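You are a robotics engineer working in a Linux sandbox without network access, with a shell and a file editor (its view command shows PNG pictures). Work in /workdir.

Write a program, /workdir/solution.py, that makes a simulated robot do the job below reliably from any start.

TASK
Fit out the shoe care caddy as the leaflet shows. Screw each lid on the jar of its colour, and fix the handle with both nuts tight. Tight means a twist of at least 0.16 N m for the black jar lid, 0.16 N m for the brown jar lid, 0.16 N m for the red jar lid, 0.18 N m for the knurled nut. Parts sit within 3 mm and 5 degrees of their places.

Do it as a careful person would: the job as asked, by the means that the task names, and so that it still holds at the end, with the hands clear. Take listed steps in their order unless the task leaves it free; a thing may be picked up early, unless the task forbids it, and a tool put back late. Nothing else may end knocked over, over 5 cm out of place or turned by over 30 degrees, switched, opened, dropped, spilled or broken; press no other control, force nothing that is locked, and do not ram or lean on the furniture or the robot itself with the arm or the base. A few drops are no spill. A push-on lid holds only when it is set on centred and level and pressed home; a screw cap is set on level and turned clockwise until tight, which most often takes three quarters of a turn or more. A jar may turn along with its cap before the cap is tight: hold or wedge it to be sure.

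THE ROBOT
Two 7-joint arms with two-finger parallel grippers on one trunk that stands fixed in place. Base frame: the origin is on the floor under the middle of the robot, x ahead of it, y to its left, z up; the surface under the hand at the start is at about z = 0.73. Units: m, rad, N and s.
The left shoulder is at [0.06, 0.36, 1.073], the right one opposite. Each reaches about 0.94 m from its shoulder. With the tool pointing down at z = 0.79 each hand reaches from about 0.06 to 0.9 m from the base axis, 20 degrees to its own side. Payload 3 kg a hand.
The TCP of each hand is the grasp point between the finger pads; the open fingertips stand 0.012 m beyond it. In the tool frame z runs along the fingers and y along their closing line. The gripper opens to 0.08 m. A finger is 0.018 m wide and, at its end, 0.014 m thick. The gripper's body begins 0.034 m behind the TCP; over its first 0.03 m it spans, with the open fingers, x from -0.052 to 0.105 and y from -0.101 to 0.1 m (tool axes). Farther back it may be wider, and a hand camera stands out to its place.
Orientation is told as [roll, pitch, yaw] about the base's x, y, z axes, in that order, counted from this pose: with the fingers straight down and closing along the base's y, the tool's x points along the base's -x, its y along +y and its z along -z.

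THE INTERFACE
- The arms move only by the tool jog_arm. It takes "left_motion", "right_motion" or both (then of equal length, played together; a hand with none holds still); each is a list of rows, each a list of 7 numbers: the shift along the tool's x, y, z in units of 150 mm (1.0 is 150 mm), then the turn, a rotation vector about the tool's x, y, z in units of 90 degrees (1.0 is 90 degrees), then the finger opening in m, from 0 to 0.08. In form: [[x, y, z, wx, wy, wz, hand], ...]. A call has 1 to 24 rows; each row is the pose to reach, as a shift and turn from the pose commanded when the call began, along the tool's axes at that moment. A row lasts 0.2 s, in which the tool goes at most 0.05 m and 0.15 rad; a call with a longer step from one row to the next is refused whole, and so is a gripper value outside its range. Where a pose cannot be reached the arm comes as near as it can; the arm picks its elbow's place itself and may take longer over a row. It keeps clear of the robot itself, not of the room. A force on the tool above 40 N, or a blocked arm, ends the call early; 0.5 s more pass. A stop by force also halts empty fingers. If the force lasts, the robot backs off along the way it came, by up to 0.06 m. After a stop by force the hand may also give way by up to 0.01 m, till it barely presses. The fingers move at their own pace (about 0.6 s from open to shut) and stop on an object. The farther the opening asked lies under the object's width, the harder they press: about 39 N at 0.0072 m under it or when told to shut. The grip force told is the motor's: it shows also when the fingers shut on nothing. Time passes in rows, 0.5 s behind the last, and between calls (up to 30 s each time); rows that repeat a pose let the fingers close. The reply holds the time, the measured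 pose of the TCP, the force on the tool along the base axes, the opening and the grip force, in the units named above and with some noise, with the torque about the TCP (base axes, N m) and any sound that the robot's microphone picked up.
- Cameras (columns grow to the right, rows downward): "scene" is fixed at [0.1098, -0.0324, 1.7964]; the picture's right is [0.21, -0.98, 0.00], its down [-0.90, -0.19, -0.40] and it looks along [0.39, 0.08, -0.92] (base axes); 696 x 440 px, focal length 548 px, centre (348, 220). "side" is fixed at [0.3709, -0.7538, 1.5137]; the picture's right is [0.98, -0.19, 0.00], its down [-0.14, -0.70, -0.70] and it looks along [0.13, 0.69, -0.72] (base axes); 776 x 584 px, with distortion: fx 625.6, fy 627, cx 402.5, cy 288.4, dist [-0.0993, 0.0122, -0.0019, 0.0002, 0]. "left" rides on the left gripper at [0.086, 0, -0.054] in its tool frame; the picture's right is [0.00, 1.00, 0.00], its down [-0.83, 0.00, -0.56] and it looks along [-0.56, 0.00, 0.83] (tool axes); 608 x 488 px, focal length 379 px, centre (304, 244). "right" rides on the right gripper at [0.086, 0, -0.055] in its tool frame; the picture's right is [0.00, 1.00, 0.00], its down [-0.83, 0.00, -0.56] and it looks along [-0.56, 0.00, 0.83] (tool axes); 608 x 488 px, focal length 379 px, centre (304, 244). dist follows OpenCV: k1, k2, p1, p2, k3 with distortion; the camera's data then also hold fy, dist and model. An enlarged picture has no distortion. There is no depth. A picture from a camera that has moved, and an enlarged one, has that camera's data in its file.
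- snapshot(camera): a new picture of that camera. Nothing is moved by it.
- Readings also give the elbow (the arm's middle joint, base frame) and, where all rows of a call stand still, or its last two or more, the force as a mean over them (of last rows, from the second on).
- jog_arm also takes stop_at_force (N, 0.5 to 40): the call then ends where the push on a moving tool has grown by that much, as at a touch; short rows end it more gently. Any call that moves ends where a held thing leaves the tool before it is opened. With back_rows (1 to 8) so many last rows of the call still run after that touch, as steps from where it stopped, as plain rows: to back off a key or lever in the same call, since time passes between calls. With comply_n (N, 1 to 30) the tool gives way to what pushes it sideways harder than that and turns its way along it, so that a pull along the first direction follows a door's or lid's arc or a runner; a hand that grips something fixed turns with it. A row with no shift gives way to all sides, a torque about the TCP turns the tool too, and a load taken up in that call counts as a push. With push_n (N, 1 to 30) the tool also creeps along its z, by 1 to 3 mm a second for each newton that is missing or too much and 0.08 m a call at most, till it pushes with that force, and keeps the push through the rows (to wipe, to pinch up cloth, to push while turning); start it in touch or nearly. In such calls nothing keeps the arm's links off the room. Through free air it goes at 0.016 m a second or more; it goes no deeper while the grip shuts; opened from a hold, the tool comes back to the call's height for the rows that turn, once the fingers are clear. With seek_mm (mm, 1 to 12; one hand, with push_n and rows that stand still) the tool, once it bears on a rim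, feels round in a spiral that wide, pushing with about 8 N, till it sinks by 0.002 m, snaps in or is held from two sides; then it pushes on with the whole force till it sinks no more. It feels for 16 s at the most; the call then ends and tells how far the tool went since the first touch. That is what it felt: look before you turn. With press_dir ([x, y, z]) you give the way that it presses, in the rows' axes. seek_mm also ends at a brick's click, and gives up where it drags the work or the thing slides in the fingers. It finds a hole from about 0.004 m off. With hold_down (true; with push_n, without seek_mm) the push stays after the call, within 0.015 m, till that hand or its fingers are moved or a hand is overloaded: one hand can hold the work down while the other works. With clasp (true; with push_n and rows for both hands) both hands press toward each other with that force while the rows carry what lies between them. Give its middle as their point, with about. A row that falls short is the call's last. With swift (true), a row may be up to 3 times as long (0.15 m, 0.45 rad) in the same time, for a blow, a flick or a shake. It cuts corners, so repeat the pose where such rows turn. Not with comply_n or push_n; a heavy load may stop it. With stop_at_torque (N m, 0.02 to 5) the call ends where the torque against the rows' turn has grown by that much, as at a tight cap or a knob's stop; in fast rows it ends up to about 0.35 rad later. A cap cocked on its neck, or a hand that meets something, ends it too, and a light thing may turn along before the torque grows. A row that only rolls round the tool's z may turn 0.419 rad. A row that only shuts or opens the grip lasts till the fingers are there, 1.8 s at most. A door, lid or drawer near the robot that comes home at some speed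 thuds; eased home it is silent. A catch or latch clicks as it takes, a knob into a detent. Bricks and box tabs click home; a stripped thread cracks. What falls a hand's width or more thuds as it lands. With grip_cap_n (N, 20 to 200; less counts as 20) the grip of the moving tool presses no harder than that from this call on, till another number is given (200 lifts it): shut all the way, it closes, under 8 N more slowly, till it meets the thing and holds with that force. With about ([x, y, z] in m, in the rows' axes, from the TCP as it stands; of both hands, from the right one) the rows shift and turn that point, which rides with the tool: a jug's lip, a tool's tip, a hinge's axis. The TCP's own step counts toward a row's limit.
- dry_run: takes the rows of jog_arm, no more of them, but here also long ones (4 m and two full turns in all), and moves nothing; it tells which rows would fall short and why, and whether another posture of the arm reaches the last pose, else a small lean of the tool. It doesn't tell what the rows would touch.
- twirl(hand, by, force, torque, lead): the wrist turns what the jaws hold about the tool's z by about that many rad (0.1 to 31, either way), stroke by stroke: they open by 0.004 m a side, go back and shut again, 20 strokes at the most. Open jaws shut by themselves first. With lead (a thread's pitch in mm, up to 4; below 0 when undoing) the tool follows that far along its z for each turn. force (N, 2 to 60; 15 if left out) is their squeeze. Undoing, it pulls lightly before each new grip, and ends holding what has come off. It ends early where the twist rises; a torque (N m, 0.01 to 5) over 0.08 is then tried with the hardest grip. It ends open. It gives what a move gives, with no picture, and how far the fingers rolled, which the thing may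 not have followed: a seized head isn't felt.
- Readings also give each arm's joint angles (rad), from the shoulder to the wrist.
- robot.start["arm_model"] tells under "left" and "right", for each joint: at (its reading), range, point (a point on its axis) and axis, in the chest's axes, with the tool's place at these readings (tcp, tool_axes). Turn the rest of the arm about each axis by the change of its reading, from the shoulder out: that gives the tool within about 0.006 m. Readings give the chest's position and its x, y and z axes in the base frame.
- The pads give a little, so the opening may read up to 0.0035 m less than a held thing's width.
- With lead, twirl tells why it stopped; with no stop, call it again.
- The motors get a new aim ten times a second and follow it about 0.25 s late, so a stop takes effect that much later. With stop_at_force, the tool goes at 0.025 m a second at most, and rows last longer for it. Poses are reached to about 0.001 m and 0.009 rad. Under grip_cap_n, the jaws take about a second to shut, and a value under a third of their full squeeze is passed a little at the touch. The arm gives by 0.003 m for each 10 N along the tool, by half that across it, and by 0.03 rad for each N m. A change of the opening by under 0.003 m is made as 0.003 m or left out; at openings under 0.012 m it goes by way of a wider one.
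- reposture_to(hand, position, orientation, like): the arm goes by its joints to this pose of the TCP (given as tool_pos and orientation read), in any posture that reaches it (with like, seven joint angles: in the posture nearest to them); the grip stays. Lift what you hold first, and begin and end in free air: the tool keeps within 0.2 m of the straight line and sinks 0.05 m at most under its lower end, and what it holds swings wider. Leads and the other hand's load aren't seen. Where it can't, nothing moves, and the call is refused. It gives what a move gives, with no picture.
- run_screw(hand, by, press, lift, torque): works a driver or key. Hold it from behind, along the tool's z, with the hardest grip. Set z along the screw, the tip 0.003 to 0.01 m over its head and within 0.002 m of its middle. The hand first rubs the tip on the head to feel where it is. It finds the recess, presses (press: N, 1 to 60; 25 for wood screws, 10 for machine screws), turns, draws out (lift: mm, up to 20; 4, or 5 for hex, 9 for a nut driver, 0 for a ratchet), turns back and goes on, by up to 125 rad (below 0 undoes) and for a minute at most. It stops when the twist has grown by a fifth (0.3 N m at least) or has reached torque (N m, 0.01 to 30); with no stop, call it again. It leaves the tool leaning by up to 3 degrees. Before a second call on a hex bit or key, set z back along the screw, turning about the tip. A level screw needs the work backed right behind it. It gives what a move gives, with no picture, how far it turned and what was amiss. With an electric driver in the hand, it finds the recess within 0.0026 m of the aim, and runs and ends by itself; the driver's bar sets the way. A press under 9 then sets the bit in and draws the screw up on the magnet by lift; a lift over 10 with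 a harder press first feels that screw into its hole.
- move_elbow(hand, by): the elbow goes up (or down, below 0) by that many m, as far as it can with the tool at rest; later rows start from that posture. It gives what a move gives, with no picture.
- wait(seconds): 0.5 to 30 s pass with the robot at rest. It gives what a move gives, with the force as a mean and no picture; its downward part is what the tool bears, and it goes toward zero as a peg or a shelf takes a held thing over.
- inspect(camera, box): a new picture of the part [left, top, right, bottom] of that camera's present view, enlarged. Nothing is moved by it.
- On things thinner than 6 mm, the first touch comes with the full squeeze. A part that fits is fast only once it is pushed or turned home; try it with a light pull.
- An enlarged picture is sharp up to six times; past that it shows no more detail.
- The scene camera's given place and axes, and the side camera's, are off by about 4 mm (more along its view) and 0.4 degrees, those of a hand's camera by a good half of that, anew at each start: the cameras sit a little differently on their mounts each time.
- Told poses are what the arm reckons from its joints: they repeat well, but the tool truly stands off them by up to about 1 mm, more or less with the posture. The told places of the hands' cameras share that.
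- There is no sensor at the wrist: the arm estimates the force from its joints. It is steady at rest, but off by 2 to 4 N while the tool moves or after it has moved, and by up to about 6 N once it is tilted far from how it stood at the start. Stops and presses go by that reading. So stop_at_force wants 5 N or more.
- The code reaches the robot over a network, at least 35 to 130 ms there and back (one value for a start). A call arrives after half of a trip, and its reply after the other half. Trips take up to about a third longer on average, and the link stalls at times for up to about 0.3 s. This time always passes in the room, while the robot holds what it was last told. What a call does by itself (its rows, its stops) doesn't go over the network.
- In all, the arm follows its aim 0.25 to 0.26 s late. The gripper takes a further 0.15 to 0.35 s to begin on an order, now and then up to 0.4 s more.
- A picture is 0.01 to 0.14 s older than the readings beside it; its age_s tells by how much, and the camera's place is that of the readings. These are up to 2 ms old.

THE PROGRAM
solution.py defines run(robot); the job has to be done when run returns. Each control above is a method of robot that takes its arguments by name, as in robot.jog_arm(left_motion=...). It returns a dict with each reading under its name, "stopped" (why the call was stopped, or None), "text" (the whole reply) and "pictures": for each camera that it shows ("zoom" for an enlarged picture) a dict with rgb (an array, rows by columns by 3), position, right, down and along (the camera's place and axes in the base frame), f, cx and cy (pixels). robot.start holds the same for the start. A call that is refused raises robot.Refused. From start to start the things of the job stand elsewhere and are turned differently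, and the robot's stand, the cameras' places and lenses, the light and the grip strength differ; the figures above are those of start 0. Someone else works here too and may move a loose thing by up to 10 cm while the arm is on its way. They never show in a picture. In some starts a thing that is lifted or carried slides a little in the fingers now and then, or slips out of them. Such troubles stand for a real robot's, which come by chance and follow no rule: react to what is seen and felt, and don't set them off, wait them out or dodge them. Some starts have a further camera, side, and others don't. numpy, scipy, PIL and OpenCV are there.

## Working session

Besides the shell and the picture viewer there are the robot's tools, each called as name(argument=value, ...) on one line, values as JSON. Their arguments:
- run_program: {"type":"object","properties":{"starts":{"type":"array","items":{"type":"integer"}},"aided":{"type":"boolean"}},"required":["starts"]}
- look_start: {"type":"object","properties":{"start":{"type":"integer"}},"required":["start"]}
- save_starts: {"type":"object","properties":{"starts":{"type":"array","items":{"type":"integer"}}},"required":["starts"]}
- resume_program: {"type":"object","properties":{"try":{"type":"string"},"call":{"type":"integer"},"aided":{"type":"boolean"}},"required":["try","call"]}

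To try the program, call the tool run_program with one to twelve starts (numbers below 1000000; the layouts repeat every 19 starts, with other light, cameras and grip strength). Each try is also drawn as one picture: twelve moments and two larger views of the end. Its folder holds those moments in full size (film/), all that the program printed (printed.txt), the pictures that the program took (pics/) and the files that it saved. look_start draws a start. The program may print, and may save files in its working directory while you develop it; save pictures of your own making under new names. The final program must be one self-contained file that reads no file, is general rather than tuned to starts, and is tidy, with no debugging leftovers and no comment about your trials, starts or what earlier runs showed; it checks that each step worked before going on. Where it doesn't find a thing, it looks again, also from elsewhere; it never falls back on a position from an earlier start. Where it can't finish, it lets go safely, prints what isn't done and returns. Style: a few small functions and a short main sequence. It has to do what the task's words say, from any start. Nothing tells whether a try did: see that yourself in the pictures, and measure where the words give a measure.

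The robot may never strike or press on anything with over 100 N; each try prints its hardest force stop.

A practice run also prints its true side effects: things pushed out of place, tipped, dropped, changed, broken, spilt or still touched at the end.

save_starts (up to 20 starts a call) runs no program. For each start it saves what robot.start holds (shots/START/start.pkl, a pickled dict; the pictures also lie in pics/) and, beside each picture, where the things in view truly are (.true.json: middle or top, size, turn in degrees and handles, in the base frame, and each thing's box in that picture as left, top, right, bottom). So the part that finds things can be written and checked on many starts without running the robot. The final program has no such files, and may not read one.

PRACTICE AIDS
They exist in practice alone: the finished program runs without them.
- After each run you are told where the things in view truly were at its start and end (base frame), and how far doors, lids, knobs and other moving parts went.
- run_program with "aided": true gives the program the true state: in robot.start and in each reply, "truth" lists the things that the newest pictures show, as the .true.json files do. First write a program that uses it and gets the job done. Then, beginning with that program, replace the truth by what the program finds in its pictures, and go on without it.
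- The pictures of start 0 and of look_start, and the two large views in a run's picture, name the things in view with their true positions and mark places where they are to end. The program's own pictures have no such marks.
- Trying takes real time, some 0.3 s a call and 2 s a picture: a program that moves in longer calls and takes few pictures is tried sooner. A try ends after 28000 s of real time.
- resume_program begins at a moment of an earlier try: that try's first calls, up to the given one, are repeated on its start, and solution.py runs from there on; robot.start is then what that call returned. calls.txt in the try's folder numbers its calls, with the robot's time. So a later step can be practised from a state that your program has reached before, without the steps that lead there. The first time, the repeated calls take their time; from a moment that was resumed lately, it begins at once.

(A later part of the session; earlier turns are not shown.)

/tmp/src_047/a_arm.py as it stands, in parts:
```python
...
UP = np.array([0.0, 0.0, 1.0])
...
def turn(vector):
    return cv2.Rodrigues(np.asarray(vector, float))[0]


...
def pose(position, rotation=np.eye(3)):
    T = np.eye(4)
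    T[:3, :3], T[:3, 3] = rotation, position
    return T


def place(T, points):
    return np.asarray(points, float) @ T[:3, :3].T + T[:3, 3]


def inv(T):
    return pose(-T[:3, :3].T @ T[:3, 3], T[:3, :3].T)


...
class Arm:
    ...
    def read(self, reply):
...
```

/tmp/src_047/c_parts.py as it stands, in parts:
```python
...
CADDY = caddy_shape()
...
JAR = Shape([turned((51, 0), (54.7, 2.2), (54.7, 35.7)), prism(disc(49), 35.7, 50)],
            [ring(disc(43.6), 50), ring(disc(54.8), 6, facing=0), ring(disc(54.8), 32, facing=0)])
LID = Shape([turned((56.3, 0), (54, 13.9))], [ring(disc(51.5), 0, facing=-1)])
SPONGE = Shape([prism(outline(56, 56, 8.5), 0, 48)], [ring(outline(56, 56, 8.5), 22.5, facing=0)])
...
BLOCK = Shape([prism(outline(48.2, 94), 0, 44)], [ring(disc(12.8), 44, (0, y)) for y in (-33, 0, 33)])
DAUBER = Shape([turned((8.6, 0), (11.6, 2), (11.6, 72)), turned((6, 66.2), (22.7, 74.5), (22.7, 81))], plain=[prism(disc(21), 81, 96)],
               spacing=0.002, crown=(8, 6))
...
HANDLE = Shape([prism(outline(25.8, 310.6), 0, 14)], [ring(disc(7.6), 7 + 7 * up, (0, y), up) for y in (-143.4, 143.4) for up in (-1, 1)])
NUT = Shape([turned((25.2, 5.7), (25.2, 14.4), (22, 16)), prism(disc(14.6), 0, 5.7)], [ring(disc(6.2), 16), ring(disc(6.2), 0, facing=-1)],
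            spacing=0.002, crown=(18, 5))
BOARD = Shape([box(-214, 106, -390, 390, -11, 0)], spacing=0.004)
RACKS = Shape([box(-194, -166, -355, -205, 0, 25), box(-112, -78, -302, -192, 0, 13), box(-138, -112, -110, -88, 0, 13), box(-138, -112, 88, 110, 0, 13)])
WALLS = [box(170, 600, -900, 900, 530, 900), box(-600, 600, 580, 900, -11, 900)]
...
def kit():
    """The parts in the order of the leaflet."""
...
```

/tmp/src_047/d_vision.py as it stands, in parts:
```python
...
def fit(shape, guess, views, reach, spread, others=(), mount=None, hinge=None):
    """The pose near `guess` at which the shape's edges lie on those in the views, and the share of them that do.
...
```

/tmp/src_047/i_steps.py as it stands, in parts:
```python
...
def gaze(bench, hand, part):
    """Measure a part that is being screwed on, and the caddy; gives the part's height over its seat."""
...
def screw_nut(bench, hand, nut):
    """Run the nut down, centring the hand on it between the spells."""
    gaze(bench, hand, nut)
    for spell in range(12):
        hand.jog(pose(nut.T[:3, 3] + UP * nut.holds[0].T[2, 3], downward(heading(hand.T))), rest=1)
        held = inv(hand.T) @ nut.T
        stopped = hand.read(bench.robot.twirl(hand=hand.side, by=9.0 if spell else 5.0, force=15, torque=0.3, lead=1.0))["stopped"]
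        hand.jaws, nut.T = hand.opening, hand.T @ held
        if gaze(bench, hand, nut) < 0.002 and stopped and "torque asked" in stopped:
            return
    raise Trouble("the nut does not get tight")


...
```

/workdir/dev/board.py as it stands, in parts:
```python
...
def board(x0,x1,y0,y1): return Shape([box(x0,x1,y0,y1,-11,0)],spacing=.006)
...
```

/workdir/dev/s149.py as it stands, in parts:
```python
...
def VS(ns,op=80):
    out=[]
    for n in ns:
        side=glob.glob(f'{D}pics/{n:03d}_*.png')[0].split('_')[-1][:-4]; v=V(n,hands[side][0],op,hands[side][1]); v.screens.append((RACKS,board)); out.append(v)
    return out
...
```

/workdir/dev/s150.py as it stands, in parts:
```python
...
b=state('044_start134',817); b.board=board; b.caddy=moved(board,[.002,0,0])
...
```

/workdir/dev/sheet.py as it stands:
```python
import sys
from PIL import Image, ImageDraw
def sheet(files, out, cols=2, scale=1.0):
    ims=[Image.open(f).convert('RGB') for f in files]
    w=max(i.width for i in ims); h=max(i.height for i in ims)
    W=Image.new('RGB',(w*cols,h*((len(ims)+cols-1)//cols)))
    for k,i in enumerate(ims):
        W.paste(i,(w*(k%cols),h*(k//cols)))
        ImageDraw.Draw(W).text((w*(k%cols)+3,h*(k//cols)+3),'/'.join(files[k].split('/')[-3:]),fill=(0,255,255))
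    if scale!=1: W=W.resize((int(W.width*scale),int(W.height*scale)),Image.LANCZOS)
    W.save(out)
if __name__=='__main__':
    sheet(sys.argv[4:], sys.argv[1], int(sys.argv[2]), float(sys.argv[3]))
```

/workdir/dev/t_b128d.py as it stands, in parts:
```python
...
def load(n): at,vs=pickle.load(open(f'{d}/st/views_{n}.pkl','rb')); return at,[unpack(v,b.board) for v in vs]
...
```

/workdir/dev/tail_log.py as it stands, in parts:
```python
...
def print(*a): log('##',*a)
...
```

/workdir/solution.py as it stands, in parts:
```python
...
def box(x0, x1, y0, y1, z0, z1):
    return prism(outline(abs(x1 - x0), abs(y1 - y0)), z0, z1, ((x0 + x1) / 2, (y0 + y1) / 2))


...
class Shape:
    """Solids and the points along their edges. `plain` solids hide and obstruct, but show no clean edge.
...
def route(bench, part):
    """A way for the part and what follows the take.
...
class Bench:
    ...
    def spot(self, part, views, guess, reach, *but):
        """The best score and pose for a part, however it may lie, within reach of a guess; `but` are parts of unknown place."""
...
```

```bash
cd /workdir/dev; sed -n '1,/^ns=/p' s149.py | head -n -1 > s149d.py; cat >> s149d.py <<'E'
parts=kit()
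for ns,c in (((697,699,702,705,709,712,715)[:0],None),((722,724,727,730,732)[:0],None),((697,699,702,705,709)[:0],None),((702,705,709,712,715),(.6185,-.008,0)),((813,816,819,822,825),(.618,-.003,0)),((842,844),(.617,-.003,-1)),((856,858),(.617,-.003,-1.5)),((887,889),(.614,-.004,-2.5))):
    if not ns: continue
    vs=VS(ns,80 if len(ns)>2 else 36)
    for v in vs: v.screens=v.screens[:1]
    C=pose([c[0],c[1],board[2,3]],turn(UP*np.radians(c[2]))@board[:3,:3]); use=[p for p in parts if p.shape is not NUT and (p.shape is not HANDLE or ns[0]>730)]
    for r in (.004,.002): C,sh=fit(CADDY,C,vs,r,(.004,.004,.0005,.002,.002,.02),[(p.shape,C@p.spot) for p in use])
    out=f'{ns[0]} caddy {sh:.2f} {C[:2,3]} {np.degrees(np.arctan2(C[1,0],C[0,0])):.1f}'
    for p in use:
        if p.shape in (LID,SPONGE,BLOCK,DAUBER):
            T,s=fit(p.shape,C@p.spot,vs,.004,(.003,.003,.0003,.002,.002,.08),[(CADDY,C)]+[(q.shape,C@q.spot) for q in use if q is not p and q is not p.on]); M=inv(C@p.spot)@T
            out+=f'\n    {p.name} {s:.2f} {(M[:2,3]*1000).round(1)}'+(f' {np.degrees(np.arctan2(M[1,0],M[0,0])):.1f}deg' if p.shape in (SPONGE,BLOCK) else '')
    print(out.replace('\n   ',';'))
E
python3 s149d.py
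```

```text
702 caddy 0.76 [ 0.6186 -0.0086] 0.2; black lid 0.69 [-0.2  0.2]; brown lid 0.73 [0.2 0.7]; red lid 0.67 [0.1 0.5]; sponge 0.85 [-0.  -0.6] 0.4deg; dauber block 0.86 [ 0.1 -0.6] 0.2deg; black dauber 0.60 [-0.1 -0.6]; brown dauber 0.59 [ 0.4 -0.6]; red dauber 0.59 [-0.3 -0.8]
813 caddy 0.81 [ 0.6178 -0.0025] -1.5; black lid 0.82 [ 0.9 -2.1]; brown lid 0.78 [ 2.9 -1. ]; red lid 0.61 [ 2.4 -0. ]; sponge 0.29 [-1.5 -0.8] 5.7deg; dauber block 0.86 [-1.3 -1.8] 1.7deg; black dauber 0.61 [-3.  -1.3]; brown dauber 0.59 [-1.1 -1.9]; red dauber 0.61 [-0.4 -2.4]
842 caddy 0.87 [ 0.6171 -0.0019] -1.4; black lid 0.88 [ 1.  -1.7]; brown lid 0.85 [ 2.8 -0.9]; red lid 0.88 [2.7 0.2]; sponge 0.94 [ 2.7 -0.5] -3.8deg; dauber block 0.94 [-1.4 -1.5] 1.8deg; black dauber 0.63 [-3.  -0.8]; brown dauber 0.76 [-1.2 -1.3]; red dauber 0.75 [-0.4 -1.9]
856 caddy 0.82 [ 0.6163 -0.0023] -1.3; black lid 0.00 [0. 0.]; brown lid 0.00 [0. 0.]; red lid 0.82 [ 3.  -0.5]; sponge 0.88 [ 2.5 -1.4] -4.5deg; dauber block 0.00 [0. 0.] -0.0deg; black dauber 0.00 [0. 0.]; brown dauber 0.00 [0. 0.]; red dauber 0.00 [0. 0.]
887 caddy 0.76 [ 0.6143 -0.0033] -2.7; black lid 0.00 [0. 0.]; brown lid 0.00 [0. 0.]; red lid 0.00 [0. 0.]; sponge 0.67 [ 2.8 -0.1] -3.7deg; dauber block 0.00 [0. 0.] -0.0deg; black dauber 0.00 [0. 0.]; brown dauber 0.00 [0. 0.]; red dauber 0.00 [0. 0.]
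```

```bash
cd /workdir; python3 - <<'E'
def rep(f,a,b):
    s=open(f).read(); assert s.count(a)==1,(f,a); open(f,'w').write(s.replace(a,b))
rep('src/c_parts.py',"RACKS = Shape([box(-194, -166, -355, -205, 0, 25), box(-112, -78, -302, -192, 0, 13), box(-138, -112, -110, -88, 0, 13), box(-138, -112, 88, 110, 0, 13)])",
"RACKS = Shape([box(-194, -166, -355, -205, 0, 25), box(-110, -79, -300, -194, 0, 13), box(-137, -113, -113, -96, 0, 13), box(-137, -113, 96, 113, 0, 13)])")
rep('src/i_steps.py','''    """Run the nut down, centring the hand on it between the spells."""
    gaze(bench, hand, nut)
''','''    """Run the nut down, centring the hand on it between the spells; near its seat grip harder, so that the fingers do not skid."""
    low = gaze(bench, hand, nut) < 0.002
''')
rep('src/i_steps.py','''        stopped = hand.read(bench.robot.twirl(hand=hand.side, by=9.0 if spell else 5.0, force=15, torque=0.3, lead=1.0))["stopped"]
        hand.jaws, nut.T = hand.opening, hand.T @ held
        if gaze(bench, hand, nut) < 0.002 and stopped and "torque asked" in stopped:
''','''        reply = hand.read(bench.robot.twirl(hand=hand.side, by=9.0 if spell else 5.0, force=30 if low else 15, torque=0.3, lead=1.0))
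        hand.jaws, nut.T = hand.opening, hand.T @ held
        low = gaze(bench, hand, nut) < 0.002
        if low and "torque asked" in (reply["stopped"] or ""):
''')
E
dev/mk.sh; diff /tmp/solution_047.py solution.py; grep -n -A12 "def read" src/a_arm.py; cd dev; cat > s150c.py <<'E'
from s150 import *
vs=VS((264,267,270,273,276)); t=time.time()
s,T=b.spot(jar,vs,pose([.493,.04,.741]),JAR.radius+.06); print('spot',round(s,2),place(T,JAR.middle),T[:3,2],round(time.time()-t))
jar.T=T; w,step=route(b,jar); print(step,w.hand and w.hand.side,w.cost)
E
python3 s150c.py
```

```text
ok
346c346
< RACKS = Shape([box(-194, -166, -355, -205, 0, 25), box(-112, -78, -302, -192, 0, 13), box(-138, -112, -110, -88, 0, 13), box(-138, -112, 88, 110, 0, 13)])
---
> RACKS = Shape([box(-194, -166, -355, -205, 0, 25), box(-110, -79, -300, -194, 0, 13), box(-137, -113, -113, -96, 0, 13), box(-137, -113, 96, 113, 0, 13)])
1680,1681c1680,1681
<     """Run the nut down, centring the hand on it between the spells."""
<     gaze(bench, hand, nut)
---
>     """Run the nut down, centring the hand on it between the spells; near its seat grip harder, so that the fingers do not skid."""
>     low = gaze(bench, hand, nut) < 0.002
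1685c1685
<         stopped = hand.read(bench.robot.twirl(hand=hand.side, by=9.0 if spell else 5.0, force=15, torque=0.3, lead=1.0))["stopped"]
---
>         reply = hand.read(bench.robot.twirl(hand=hand.side, by=9.0 if spell else 5.0, force=30 if low else 15, torque=0.3, lead=1.0))
1687c1687,1688
<         if gaze(bench, hand, nut) < 0.002 and stopped and "torque asked" in stopped:
---
>         low = gaze(bench, hand, nut) < 0.002
>         if low and "torque asked" in (reply["stopped"] or ""):
98:    def read(self, reply):
99-        self.reply = reply
100-        angles = Rotation.from_euler("xyz", reply[self.side + "_orientation"])
101-        self.told = pose(reply[self.side + "_tool_pos"], angles.as_matrix() @ DOWN)
102-        self.T = self.aim = self.told @ self.offset
103-        self.q = np.array(reply[self.side + "_joint angles"])
104-        self.opening = reply[self.side + "_opening"]
105-        self.force = np.array(reply[self.side + "_force"])
106-        return reply
107-
108-    def chain(self, q):
109-        T, points, axes = np.eye(4), [], []
110-        for point, axis, angle in zip(self.points, self.axes, q - self.q0):
spot 0.83 [0.4939 0.0578 0.767 ] [-0.0012 -0.001   1.    ] 19
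insert left 2.1507692595520407
```

run_program(starts=[153,154,155,156,157,158])

```text
start 153: the program ran to its end; ended at 1849 s after 892 calls; force stops 0; side effects: none; picture: runs/050_start153/film.png
truly, at the start (base frame, m): long divider middle [0.441, -0.059, 0.763], turned -90.0 degrees; short divider middle [0.473, -0.264, 0.763], turned -90.0 degrees; short divider middle [0.473, -0.306, 0.763], turned -90.0 degrees; short divider middle [0.473, -0.348, 0.763], turned -90.0 degrees; black cream jar middle [0.63, 0.348, 0.761], turned -96.0 degrees; black cream dauber middle [0.388, -0.284, 0.789], turned -90.0 degrees; brown cream jar middle [0.538, 0.286, 0.766], turned -90.0 degrees; brown cream dauber middle [0.388, -0.339, 0.789], turned -90.0 degrees; red cream jar middle [0.436, 0.271, 0.766], turned -80.0 degrees; red cream dauber middle [0.388, -0.394, 0.789], turned -90.0 degrees; dauber block middle [0.558, -0.304, 0.763], turned -90.0 degrees; shine sponge middle [0.701, -0.067, 0.76], turned 63.0 degrees; horsehair brush middle [0.573, -0.411, 0.763], turned 0.0 degrees; caddy handle middle [0.385, -0.059, 0.748], turned -90.0 degrees; black jar lid middle [0.667, 0.205, 0.748], turned -173.0 degrees; brown jar lid middle [0.528, 0.159, 0.748], turned -105.0 degrees
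truly, at the end (base frame, m): long divider middle [0.569, -0.058, 0.771], turned -90.0 degrees; short divider middle [0.536, 0.011, 0.771], turned -90.0 degrees; short divider middle [0.536, -0.058, 0.771], turned -90.0 degrees; short divider middle [0.537, -0.127, 0.771], turned -90.0 degrees; black cream jar middle [0.535, 0.045, 0.774], turned 72.0 degrees; black cream dauber middle [0.601, 0.061, 0.809], turned -71.0 degrees; brown cream jar middle [0.536, -0.023, 0.774], turned 56.0 degrees; brown cream dauber middle [0.601, 0.028, 0.809], turned -66.0 degrees; red cream jar middle [0.537, -0.093, 0.774], turned -22.0 degrees; red cream dauber middle [0.601, -0.006, 0.809], turned -55.0 degrees; dauber block middle [0.601, 0.027, 0.771], turned -91.0 degrees; shine sponge middle [0.536, -0.162, 0.773], turned -179.0 degrees; horsehair brush middle [0.602, -0.111, 0.771], turned 90.0 degrees; caddy handle middle [0.567, -0.057, 0.866], turned -90.0 degrees; black jar lid middle [0.535, 0.045, 0.795], turned 163.0 degrees; brown jar lid middle [0.536, -0.023, 0.795], turned -101.0 degrees
long divider: 0.7 mm and 0.1 degrees off its place
short divider: 1.3 mm and 0.2 degrees off its place
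short divider: 1.0 mm and 0.1 degrees off its place
short divider: 0.3 mm and 0.5 degrees off its place
black jar: 0.4 mm and 0.0 degrees off its place
brown jar: 0.3 mm and 0.0 degrees off its place
red jar: 0.6 mm and 0.0 degrees off its place
black lid: 0.6 mm and 0.0 degrees off its place
brown lid: 1.2 mm and 0.0 degrees off its place
red lid: 0.9 mm and 0.0 degrees off its place
sponge: 0.9 mm and 0.5 degrees off its place
brush: 0.2 mm and 0.1 degrees off its place
dauber block: 1.1 mm and 0.3 degrees off its place
black dauber: 0.7 mm and 0.0 degrees off its place
brown dauber: 0.8 mm and 0.0 degrees off its place
red dauber: 0.5 mm and 0.0 degrees off its place
handle: 0.6 mm and 0.3 degrees off its place
nut: 0.8 mm and 0.0 degrees off its place
the nut is not where it should be
nut: 0.7 mm and 0.0 degrees off its place

start 154: the program ran to its end; ended at 1769 s after 873 calls; force stops 0; side effects: none; picture: runs/050_start154/film.png
truly, at the start (base frame, m): long divider middle [0.391, 0.041, 0.763], turned -90.0 degrees; short divider middle [0.423, -0.164, 0.763], turned -90.0 degrees; short divider middle [0.423, -0.206, 0.763], turned -90.0 degrees; short divider middle [0.423, -0.248, 0.763], turned -90.0 degrees; black cream jar middle [0.649, 0.39, 0.76], turned -2.0 degrees; black cream dauber middle [0.338, -0.184, 0.789], turned -90.0 degrees; brown cream jar middle [0.476, 0.407, 0.766], turned -166.0 degrees; brown cream dauber middle [0.338, -0.239, 0.789], turned -90.0 degrees; red cream jar middle [0.379, 0.365, 0.766], turned -4.0 degrees; red cream dauber middle [0.338, -0.294, 0.789], turned -90.0 degrees; dauber block middle [0.592, -0.16, 0.763], turned -170.0 degrees; shine sponge middle [0.677, -0.058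, 0.754], turned 63.0 degrees; horsehair brush middle [0.573, -0.299, 0.763], turned 127.0 degrees; caddy handle middle [0.335, 0.041, 0.748], turned -90.0 degrees; black jar lid middle [0.626, 0.274, 0.747], turned -95.0 degrees; brown jar lid middle [0.515, 0.263, 0.748], turned -172.0 degrees
truly, at the end (base frame, m): long divider middle [0.519, 0.046, 0.771], turned -90.0 degrees; short divider middle [0.488, 0.114, 0.771], turned -90.0 degrees; short divider middle [0.487, 0.046, 0.771], turned -90.0 degrees; short divider middle [0.487, -0.023, 0.771], turned -90.0 degrees; black cream jar middle [0.486, 0.149, 0.774], turned 124.0 degrees; black cream dauber middle [0.552, 0.164, 0.809], turned -57.0 degrees; brown cream jar middle [0.487, 0.08, 0.774], turned 2.0 degrees; brown cream dauber middle [0.551, 0.131, 0.809], turned -45.0 degrees; red cream jar middle [0.487, 0.011, 0.774], turned 59.0 degrees; red cream dauber middle [0.551, 0.098, 0.809], turned -51.0 degrees; dauber block middle [0.552, 0.131, 0.771], turned -90.0 degrees; shine sponge middle [0.486, -0.058, 0.773], turned 0.0 degrees; horsehair brush middle [0.552, -0.007, 0.771], turned 90.0 degrees; caddy handle middle [0.517, 0.044, 0.866], turned -90.0 degrees; black jar lid middle [0.486, 0.149, 0.795], turned -136.0 degrees; brown jar lid middle [0.487, 0.08, 0.795], turned -116.0 degrees
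long divider: 0.5 mm and 0.2 degrees off its place
short divider: 1.4 mm and 0.2 degrees off its place
short divider: 1.6 mm and 0.1 degrees off its place
short divider: 1.5 mm and 0.1 degrees off its place
black jar: 3.2 mm and 0.0 degrees off its place
brown jar: 0.6 mm and 0.0 degrees off its place
red jar: 0.6 mm and 0.0 degrees off its place
black lid: 1.0 mm and 0.0 degrees off its place
brown lid: 0.5 mm and 0.0 degrees off its place
red lid: 0.8 mm and 0.0 degrees off its place
sponge: 1.3 mm and 0.5 degrees off its place
brush: 0.8 mm and 0.2 degrees off its place
dauber block: 0.2 mm and 0.3 degrees off its place
black dauber: 1.1 mm and 0.0 degrees off its place
brown dauber: 1.1 mm and 0.0 degrees off its place
red dauber: 1.9 mm and 0.0 degrees off its place
no hand can get at the dauber block
no hand can get at the dauber block
no hand can get at the dauber block
dauber block: 2.2 mm and 0.2 degrees off its place
brown dauber: 0.8 mm and 0.0 degrees off its place
handle: 0.9 mm and 0.2 degrees off its place
nut: 1.1 mm and 0.0 degrees off its place
nut: 1.7 mm and 0.0 degrees off its place

start 155: the program ran to its end; ended at 1554 s after 716 calls; force stops 0; side effects: caddy jar red on the floor; picture: runs/050_start155/film.png
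truly, at the start (base frame, m): long divider middle [0.391, -0.109, 0.763], turned -90.0 degrees; short divider middle [0.423, -0.314, 0.763], turned -90.0 degrees; short divider middle [0.423, -0.356, 0.763], turned -90.0 degrees; short divider middle [0.423, -0.398, 0.763], turned -90.0 degrees; black cream jar middle [0.619, 0.297, 0.762], turned -5.0 degrees; black cream dauber middle [0.338, -0.334, 0.789], turned -90.0 degrees; brown cream jar middle [0.466, 0.296, 0.762], turned -117.0 degrees; brown cream dauber middle [0.338, -0.389, 0.789], turned -90.0 degrees; red cream jar middle [0.29, 0.268, 0.762], turned -12.0 degrees; red cream dauber middle [0.338, -0.444, 0.789], turned -90.0 degrees; dauber block middle [0.513, -0.423, 0.763], turned 85.0 degrees; shine sponge middle [0.674, -0.277, 0.754], turned 90.0 degrees; horsehair brush middle [0.689, -0.166, 0.757], turned -42.0 degrees; caddy handle middle [0.314, -0.122, 0.748], turned -88.0 degrees; black jar lid middle [0.631, 0.173, 0.746], turned 179.0 degrees; brown jar lid middle [0.488, 0.136, 0.748], turned -90.0 degrees
truly, at the end (base frame, m): long divider middle [0.521, -0.108, 0.771], turned -90.0 degrees; short divider middle [0.489, -0.04, 0.771], turned -90.0 degrees; short divider middle [0.489, -0.109, 0.771], turned -90.0 degrees; short divider middle [0.489, -0.177, 0.771], turned -90.0 degrees; black cream jar middle [0.489, -0.006, 0.774], turned -18.0 degrees; black cream dauber middle [0.338, -0.334, 0.789], turned -90.0 degrees; brown cream jar middle [0.488, -0.074, 0.774], turned -167.0 degrees; brown cream dauber middle [0.338, -0.389, 0.789], turned -90.0 degrees; red cream jar middle [0.2, 0.193, 0.028], turned -46.0 degrees; red cream dauber middle [0.338, -0.444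, 0.789], turned -90.0 degrees; dauber block middle [0.513, -0.423, 0.763], turned 85.0 degrees; shine sponge middle [0.674, -0.277, 0.754], turned 90.0 degrees; horsehair brush middle [0.689, -0.166, 0.757], turned -43.0 degrees; caddy handle middle [0.314, -0.122, 0.748], turned -88.0 degrees; black jar lid middle [0.631, 0.173, 0.746], turned 179.0 degrees; brown jar lid middle [0.488, 0.136, 0.748], turned -90.0 degrees
long divider: 0.3 mm and 0.2 degrees off its place
short divider: 1.3 mm and 0.5 degrees off its place
short divider: 1.5 mm and 0.6 degrees off its place
short divider: 1.4 mm and 0.5 degrees off its place
black jar: 0.8 mm and 0.0 degrees off its place
the brown jar is not where it should be
brown jar: 0.5 mm and 0.0 degrees off its place
the fingers met something on their way to the red jar
the fingers met something on their way to the red jar
the fingers met something on their way to the red jar
the red jar did not get there: stopped in row 4 (left hand): the held thing left the tool; the commanded pose is now the measured one
the red jar is not to be seen
the red jar is not to be seen
Stopping: the red jar could not be fitted. Not done: red jar, black lid, brown lid, red lid, sponge, brush, dauber block, black dauber, brown dauber, red dauber, handle, nut, nut.

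start 156: the program ran to its end; ended at 1581 s after 794 calls; force stops 0; side effects: none; picture: runs/050_start156/film.png
truly, at the start (base frame, m): long divider middle [0.441, 0.091, 0.763], turned -90.0 degrees; short divider middle [0.473, -0.114, 0.763], turned -90.0 degrees; short divider middle [0.473, -0.156, 0.763], turned -90.0 degrees; short divider middle [0.473, -0.198, 0.763], turned -90.0 degrees; black cream jar middle [0.697, 0.46, 0.76], turned 4.0 degrees; black cream dauber middle [0.388, -0.134, 0.789], turned -90.0 degrees; brown cream jar middle [0.525, 0.469, 0.766], turned -107.0 degrees; brown cream dauber middle [0.388, -0.189, 0.789], turned -90.0 degrees; red cream jar middle [0.358, 0.403, 0.766], turned -88.0 degrees; red cream dauber middle [0.388, -0.244, 0.789], turned -90.0 degrees; dauber block middle [0.558, -0.154, 0.763], turned -90.0 degrees; shine sponge middle [0.715, 0.049, 0.754], turned 52.0 degrees; horsehair brush middle [0.692, -0.261, 0.761], turned 15.0 degrees; caddy handle middle [0.385, 0.091, 0.748], turned -90.0 degrees; black jar lid middle [0.651, 0.324, 0.748], turned -172.0 degrees; brown jar lid middle [0.542, 0.294, 0.748], turned -13.0 degrees
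truly, at the end (base frame, m): long divider middle [0.565, 0.092, 0.771], turned -91.0 degrees; short divider middle [0.534, 0.162, 0.771], turned -91.0 degrees; short divider middle [0.533, 0.093, 0.771], turned -91.0 degrees; short divider middle [0.532, 0.024, 0.771], turned -91.0 degrees; black cream jar middle [0.536, 0.197, 0.774], turned 127.0 degrees; black cream dauber middle [0.601, 0.21, 0.809], turned -43.0 degrees; brown cream jar middle [0.533, 0.128, 0.774], turned -4.0 degrees; brown cream dauber middle [0.6, 0.176, 0.809], turned -66.0 degrees; red cream jar middle [0.533, 0.058, 0.774], turned -24.0 degrees; red cream dauber middle [0.6, 0.143, 0.809], turned -58.0 degrees; dauber block middle [0.6, 0.177, 0.771], turned -91.0 degrees; shine sponge middle [0.531, -0.011, 0.773], turned 89.0 degrees; horsehair brush middle [0.597, 0.038, 0.771], turned 89.0 degrees; caddy handle middle [0.563, 0.093, 0.866], turned -91.0 degrees; black jar lid middle [0.536, 0.197, 0.795], turned -162.0 degrees; brown jar lid middle [0.533, 0.128, 0.795], turned -39.0 degrees
long divider: 0.4 mm and 0.1 degrees off its place
short divider: 1.0 mm and 0.3 degrees off its place
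short divider: 0.9 mm and 0.1 degrees off its place
short divider: 1.5 mm and 0.3 degrees off its place
black jar: 0.7 mm and 0.0 degrees off its place
brown jar: 0.7 mm and 0.0 degrees off its place
red jar: 0.4 mm and 0.0 degrees off its place
black lid: 0.3 mm and 0.0 degrees off its place
brown lid: 0.5 mm and 0.0 degrees off its place
red lid: 0.5 mm and 0.0 degrees off its place
sponge: 0.8 mm and 0.3 degrees off its place
brush: 0.8 mm and 0.1 degrees off its place
dauber block: 0.4 mm and 0.1 degrees off its place
black dauber: 0.6 mm and 0.0 degrees off its place
brown dauber: 1.4 mm and 0.0 degrees off its place
red dauber: 1.0 mm and 0.0 degrees off its place
handle: 1.4 mm and 0.3 degrees off its place
nut: 0.7 mm and 0.0 degrees off its place
nut: 0.7 mm and 0.0 degrees off its place

start 157: the program ran to its end; ended at 1780 s after 850 calls; force stops 0; side effects: none; picture: runs/050_start157/film.png
truly, at the start (base frame, m): long divider middle [0.391, 0.041, 0.763], turned -90.0 degrees; short divider middle [0.423, -0.164, 0.763], turned -90.0 degrees; short divider middle [0.423, -0.206, 0.763], turned -90.0 degrees; short divider middle [0.423, -0.248, 0.763], turned -90.0 degrees; black cream jar middle [0.64, 0.363, 0.761], turned 17.0 degrees; black cream dauber middle [0.338, -0.184, 0.789], turned -90.0 degrees; brown cream jar middle [0.53, 0.4, 0.766], turned -108.0 degrees; brown cream dauber middle [0.338, -0.239, 0.789], turned -90.0 degrees; red cream jar middle [0.398, 0.386, 0.766], turned -90.0 degrees; red cream dauber middle [0.338, -0.294, 0.789], turned -90.0 degrees; dauber block middle [0.616, -0.314, 0.763], turned 173.0 degrees; shine sponge middle [0.64, -0.228, 0.762], turned 136.0 degrees; horsehair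 brush middle [0.445, -0.321, 0.763], turned 172.0 degrees; caddy handle middle [0.335, 0.041, 0.748], turned -90.0 degrees; black jar lid middle [0.614, 0.27, 0.748], turned -169.0 degrees; brown jar lid middle [0.488, 0.286, 0.748], turned -90.0 degrees
truly, at the end (base frame, m): long divider middle [0.517, 0.041, 0.771], turned -92.0 degrees; short divider middle [0.488, 0.112, 0.771], turned -92.0 degrees; short divider middle [0.485, 0.043, 0.771], turned -92.0 degrees; short divider middle [0.482, -0.027, 0.771], turned -92.0 degrees; black cream jar middle [0.489, 0.148, 0.774], turned -169.0 degrees; black cream dauber middle [0.554, 0.16, 0.809], turned -65.0 degrees; brown cream jar middle [0.487, 0.079, 0.774], turned 22.0 degrees; brown cream dauber middle [0.553, 0.126, 0.809], turned -60.0 degrees; red cream jar middle [0.484, 0.009, 0.774], turned -44.0 degrees; red cream dauber middle [0.552, 0.094, 0.809], turned -56.0 degrees; dauber block middle [0.553, 0.127, 0.771], turned -92.0 degrees; shine sponge middle [0.48, -0.061, 0.773], turned 176.0 degrees; horsehair brush middle [0.549, -0.012, 0.771], turned 88.0 degrees; caddy handle middle [0.516, 0.041, 0.866], turned -92.0 degrees; black jar lid middle [0.489, 0.148, 0.795], turned -132.0 degrees; brown jar lid middle [0.487, 0.079, 0.794], turned -105.0 degrees
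long divider: 0.5 mm and 0.1 degrees off its place
short divider: 1.4 mm and 0.5 degrees off its place
short divider: 0.6 mm and 0.3 degrees off its place
short divider: 1.6 mm and 0.3 degrees off its place
black jar: 0.9 mm and 0.0 degrees off its place
brown jar: 0.6 mm and 0.1 degrees off its place
red jar: 0.8 mm and 0.0 degrees off its place
black lid: 0.4 mm and 0.0 degrees off its place
brown lid: 1.3 mm and 0.0 degrees off its place
red lid: 0.5 mm and 0.0 degrees off its place
sponge: 0.5 mm and 0.8 degrees off its place
brush: 1.1 mm and 0.4 degrees off its place
dauber block: 0.6 mm and 0.2 degrees off its place
the black dauber did not get there: stopped in row 5 (left hand): the held thing left the tool; the commanded pose is now the measured one
black dauber: 0.6 mm and 0.0 degrees off its place
brown dauber: 0.7 mm and 0.0 degrees off its place
red dauber: 0.3 mm and 0.0 degrees off its place
handle: 0.6 mm and 0.3 degrees off its place
nut: 0.9 mm and 0.0 degrees off its place
nut: 0.5 mm and 0.0 degrees off its place

start 158: the program ran to its end; ended at 1806 s after 875 calls; force stops 0; side effects: none; picture: runs/050_start158/film.png
truly, at the start (base frame, m): long divider middle [0.441, 0.041, 0.763], turned -90.0 degrees; short divider middle [0.473, -0.164, 0.763], turned -90.0 degrees; short divider middle [0.473, -0.206, 0.763], turned -90.0 degrees; short divider middle [0.473, -0.248, 0.763], turned -90.0 degrees; black cream jar middle [0.64, 0.371, 0.766], turned 178.0 degrees; black cream dauber middle [0.388, -0.184, 0.789], turned -90.0 degrees; brown cream jar middle [0.549, 0.429, 0.766], turned 11.0 degrees; brown cream dauber middle [0.388, -0.239, 0.789], turned -90.0 degrees; red cream jar middle [0.462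, 0.371, 0.766], turned 77.0 degrees; red cream dauber middle [0.388, -0.294, 0.789], turned -90.0 degrees; dauber block middle [0.624, -0.219, 0.763], turned 153.0 degrees; shine sponge middle [0.712, 0.059, 0.754], turned -148.0 degrees; horsehair brush middle [0.573, -0.311, 0.763], turned 0.0 degrees; caddy handle middle [0.385, 0.041, 0.748], turned -90.0 degrees; black jar lid middle [0.689, 0.216, 0.744], turned -103.0 degrees; brown jar lid middle [0.53, 0.278, 0.748], turned -122.0 degrees
truly, at the end (base frame, m): long divider middle [0.572, 0.042, 0.771], turned -91.0 degrees; short divider middle [0.542, 0.111, 0.771], turned -91.0 degrees; short divider middle [0.54, 0.042, 0.771], turned -91.0 degrees; short divider middle [0.539, -0.027, 0.771], turned -91.0 degrees; black cream jar middle [0.541, 0.147, 0.774], turned -56.0 degrees; black cream dauber middle [0.608, 0.16, 0.809], turned -57.0 degrees; brown cream jar middle [0.541, 0.077, 0.774], turned -22.0 degrees; brown cream dauber middle [0.608, 0.127, 0.809], turned -67.0 degrees; red cream jar middle [0.539, 0.008, 0.774], turned 121.0 degrees; red cream dauber middle [0.607, 0.094, 0.809], turned -67.0 degrees; dauber block middle [0.608, 0.127, 0.771], turned -91.0 degrees; shine sponge middle [0.539, -0.062, 0.773], turned 90.0 degrees; horsehair brush middle [0.603, -0.012, 0.771], turned 89.0 degrees; caddy handle middle [0.571, 0.043, 0.866], turned -91.0 degrees; black jar lid middle [0.541, 0.147, 0.795], turned 149.0 degrees; brown jar lid middle [0.541, 0.077, 0.794], turned 56.0 degrees
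long divider: 0.6 mm and 0.1 degrees off its place
short divider: 1.6 mm and 0.1 degrees off its place
short divider: 1.3 mm and 0.2 degrees off its place
short divider: 1.4 mm and 0.3 degrees off its place
black jar: 0.5 mm and 0.0 degrees off its place
brown jar: 0.5 mm and 0.1 degrees off its place
red jar: 0.3 mm and 0.0 degrees off its place
black lid: 0.5 mm and 0.0 degrees off its place
brown lid: 1.4 mm and 0.0 degrees off its place
red lid: 0.7 mm and 0.0 degrees off its place
sponge: 0.7 mm and 0.3 degrees off its place
brush: 0.3 mm and 0.3 degrees off its place
dauber block: 0.2 mm and 0.5 degrees off its place
black dauber: 0.7 mm and 0.0 degrees off its place
brown dauber: 0.9 mm and 0.0 degrees off its place
red dauber: 1.3 mm and 0.0 degrees off its place
brown lid: 1.0 mm and 0.0 degrees off its place
handle: 0.8 mm and 0.3 degrees off its place
nut: 0.8 mm and 0.0 degrees off its place
nut: 0.7 mm and 0.0 degrees off its place
```

```bash
cd /workdir; cp -r src /tmp/src_050; for d in runs/050_*; do echo $d twirls $(grep -c twirl $d/calls.txt); done
```

```text
runs/050_start153 twirls 10
runs/050_start154 twirls 10
runs/050_start155 twirls 0
runs/050_start156 twirls 10
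runs/050_start157 twirls 10
runs/050_start158 twirls 10
```

```bash
cd /workdir; R=runs/050_start155; python3 - <<'E'
import glob,os,json,numpy as np
D='/workdir/runs/050_start155/'; calls=[l.split() for l in open(D+'calls.txt') if l[0].isdigit()]
snaps=[k for k,c in enumerate(calls) if c[3]=='snapshot']; files=sorted(glob.glob(D+'pics/*.json'),key=lambda f:int(os.path.basename(f).split('_')[0]))
files=[f for f in files if not os.path.basename(f).startswith('000')]; out=[]
for k,f in zip(snaps,files):
    if calls[k-2][3]!='reposture_to' and k>170:
        out.append((k,calls[k][1],os.path.basename(f)[:-5],np.round(json.load(open(f))['position'],3).tolist()))
for o in out: print(*o)
sel=[o[2] for o in out if o[3][0]<0.42 and o[3][1]>0.1]
prev=[os.path.basename(files[[os.path.basename(f)[:-5] for f in files].index(s)-1])[:-5] for s in sel]
open('/tmp/sel','w').write(' '.join(D+'pics/'+s+'.png' for s in sorted(set(sel+prev))[:12]))
E
python3 dev/sheet.py /tmp/p.png 4 0.7 $(cat /tmp/sel)
```

```text
177 275.3 206_left [0.589, 0.403, 0.894]
180 280.9 210_left [0.584, 0.392, 0.835]
183 289.1 213_left [0.47, 0.067, 0.953]
185 290.6 215_left [0.469, 0.066, 0.924]
193 299.9 224_left [0.472, 0.058, 0.926]
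195 301.4 226_left [0.475, 0.045, 0.995]
201 311.8 233_left [0.432, 0.394, 0.898]
227 368.1 261_left [0.428, 0.331, 0.898]
230 373.8 264_left [0.427, 0.333, 0.837]
233 382.4 268_left [0.426, -0.011, 0.917]
235 383.7 270_left [0.426, -0.012, 0.906]
243 393.6 278_left [0.426, -0.012, 0.91]
245 395.1 280_left [0.426, -0.013, 0.981]
251 432.0 287_left [0.227, 0.266, 0.878]
278 499.5 316_left [0.389, 0.313, 0.85]
305 571.5 345_left [0.227, 0.274, 0.878]
332 639.4 374_left [0.26, 0.274, 0.913]
335 645.0 377_left [0.236, 0.265, 0.858]
```

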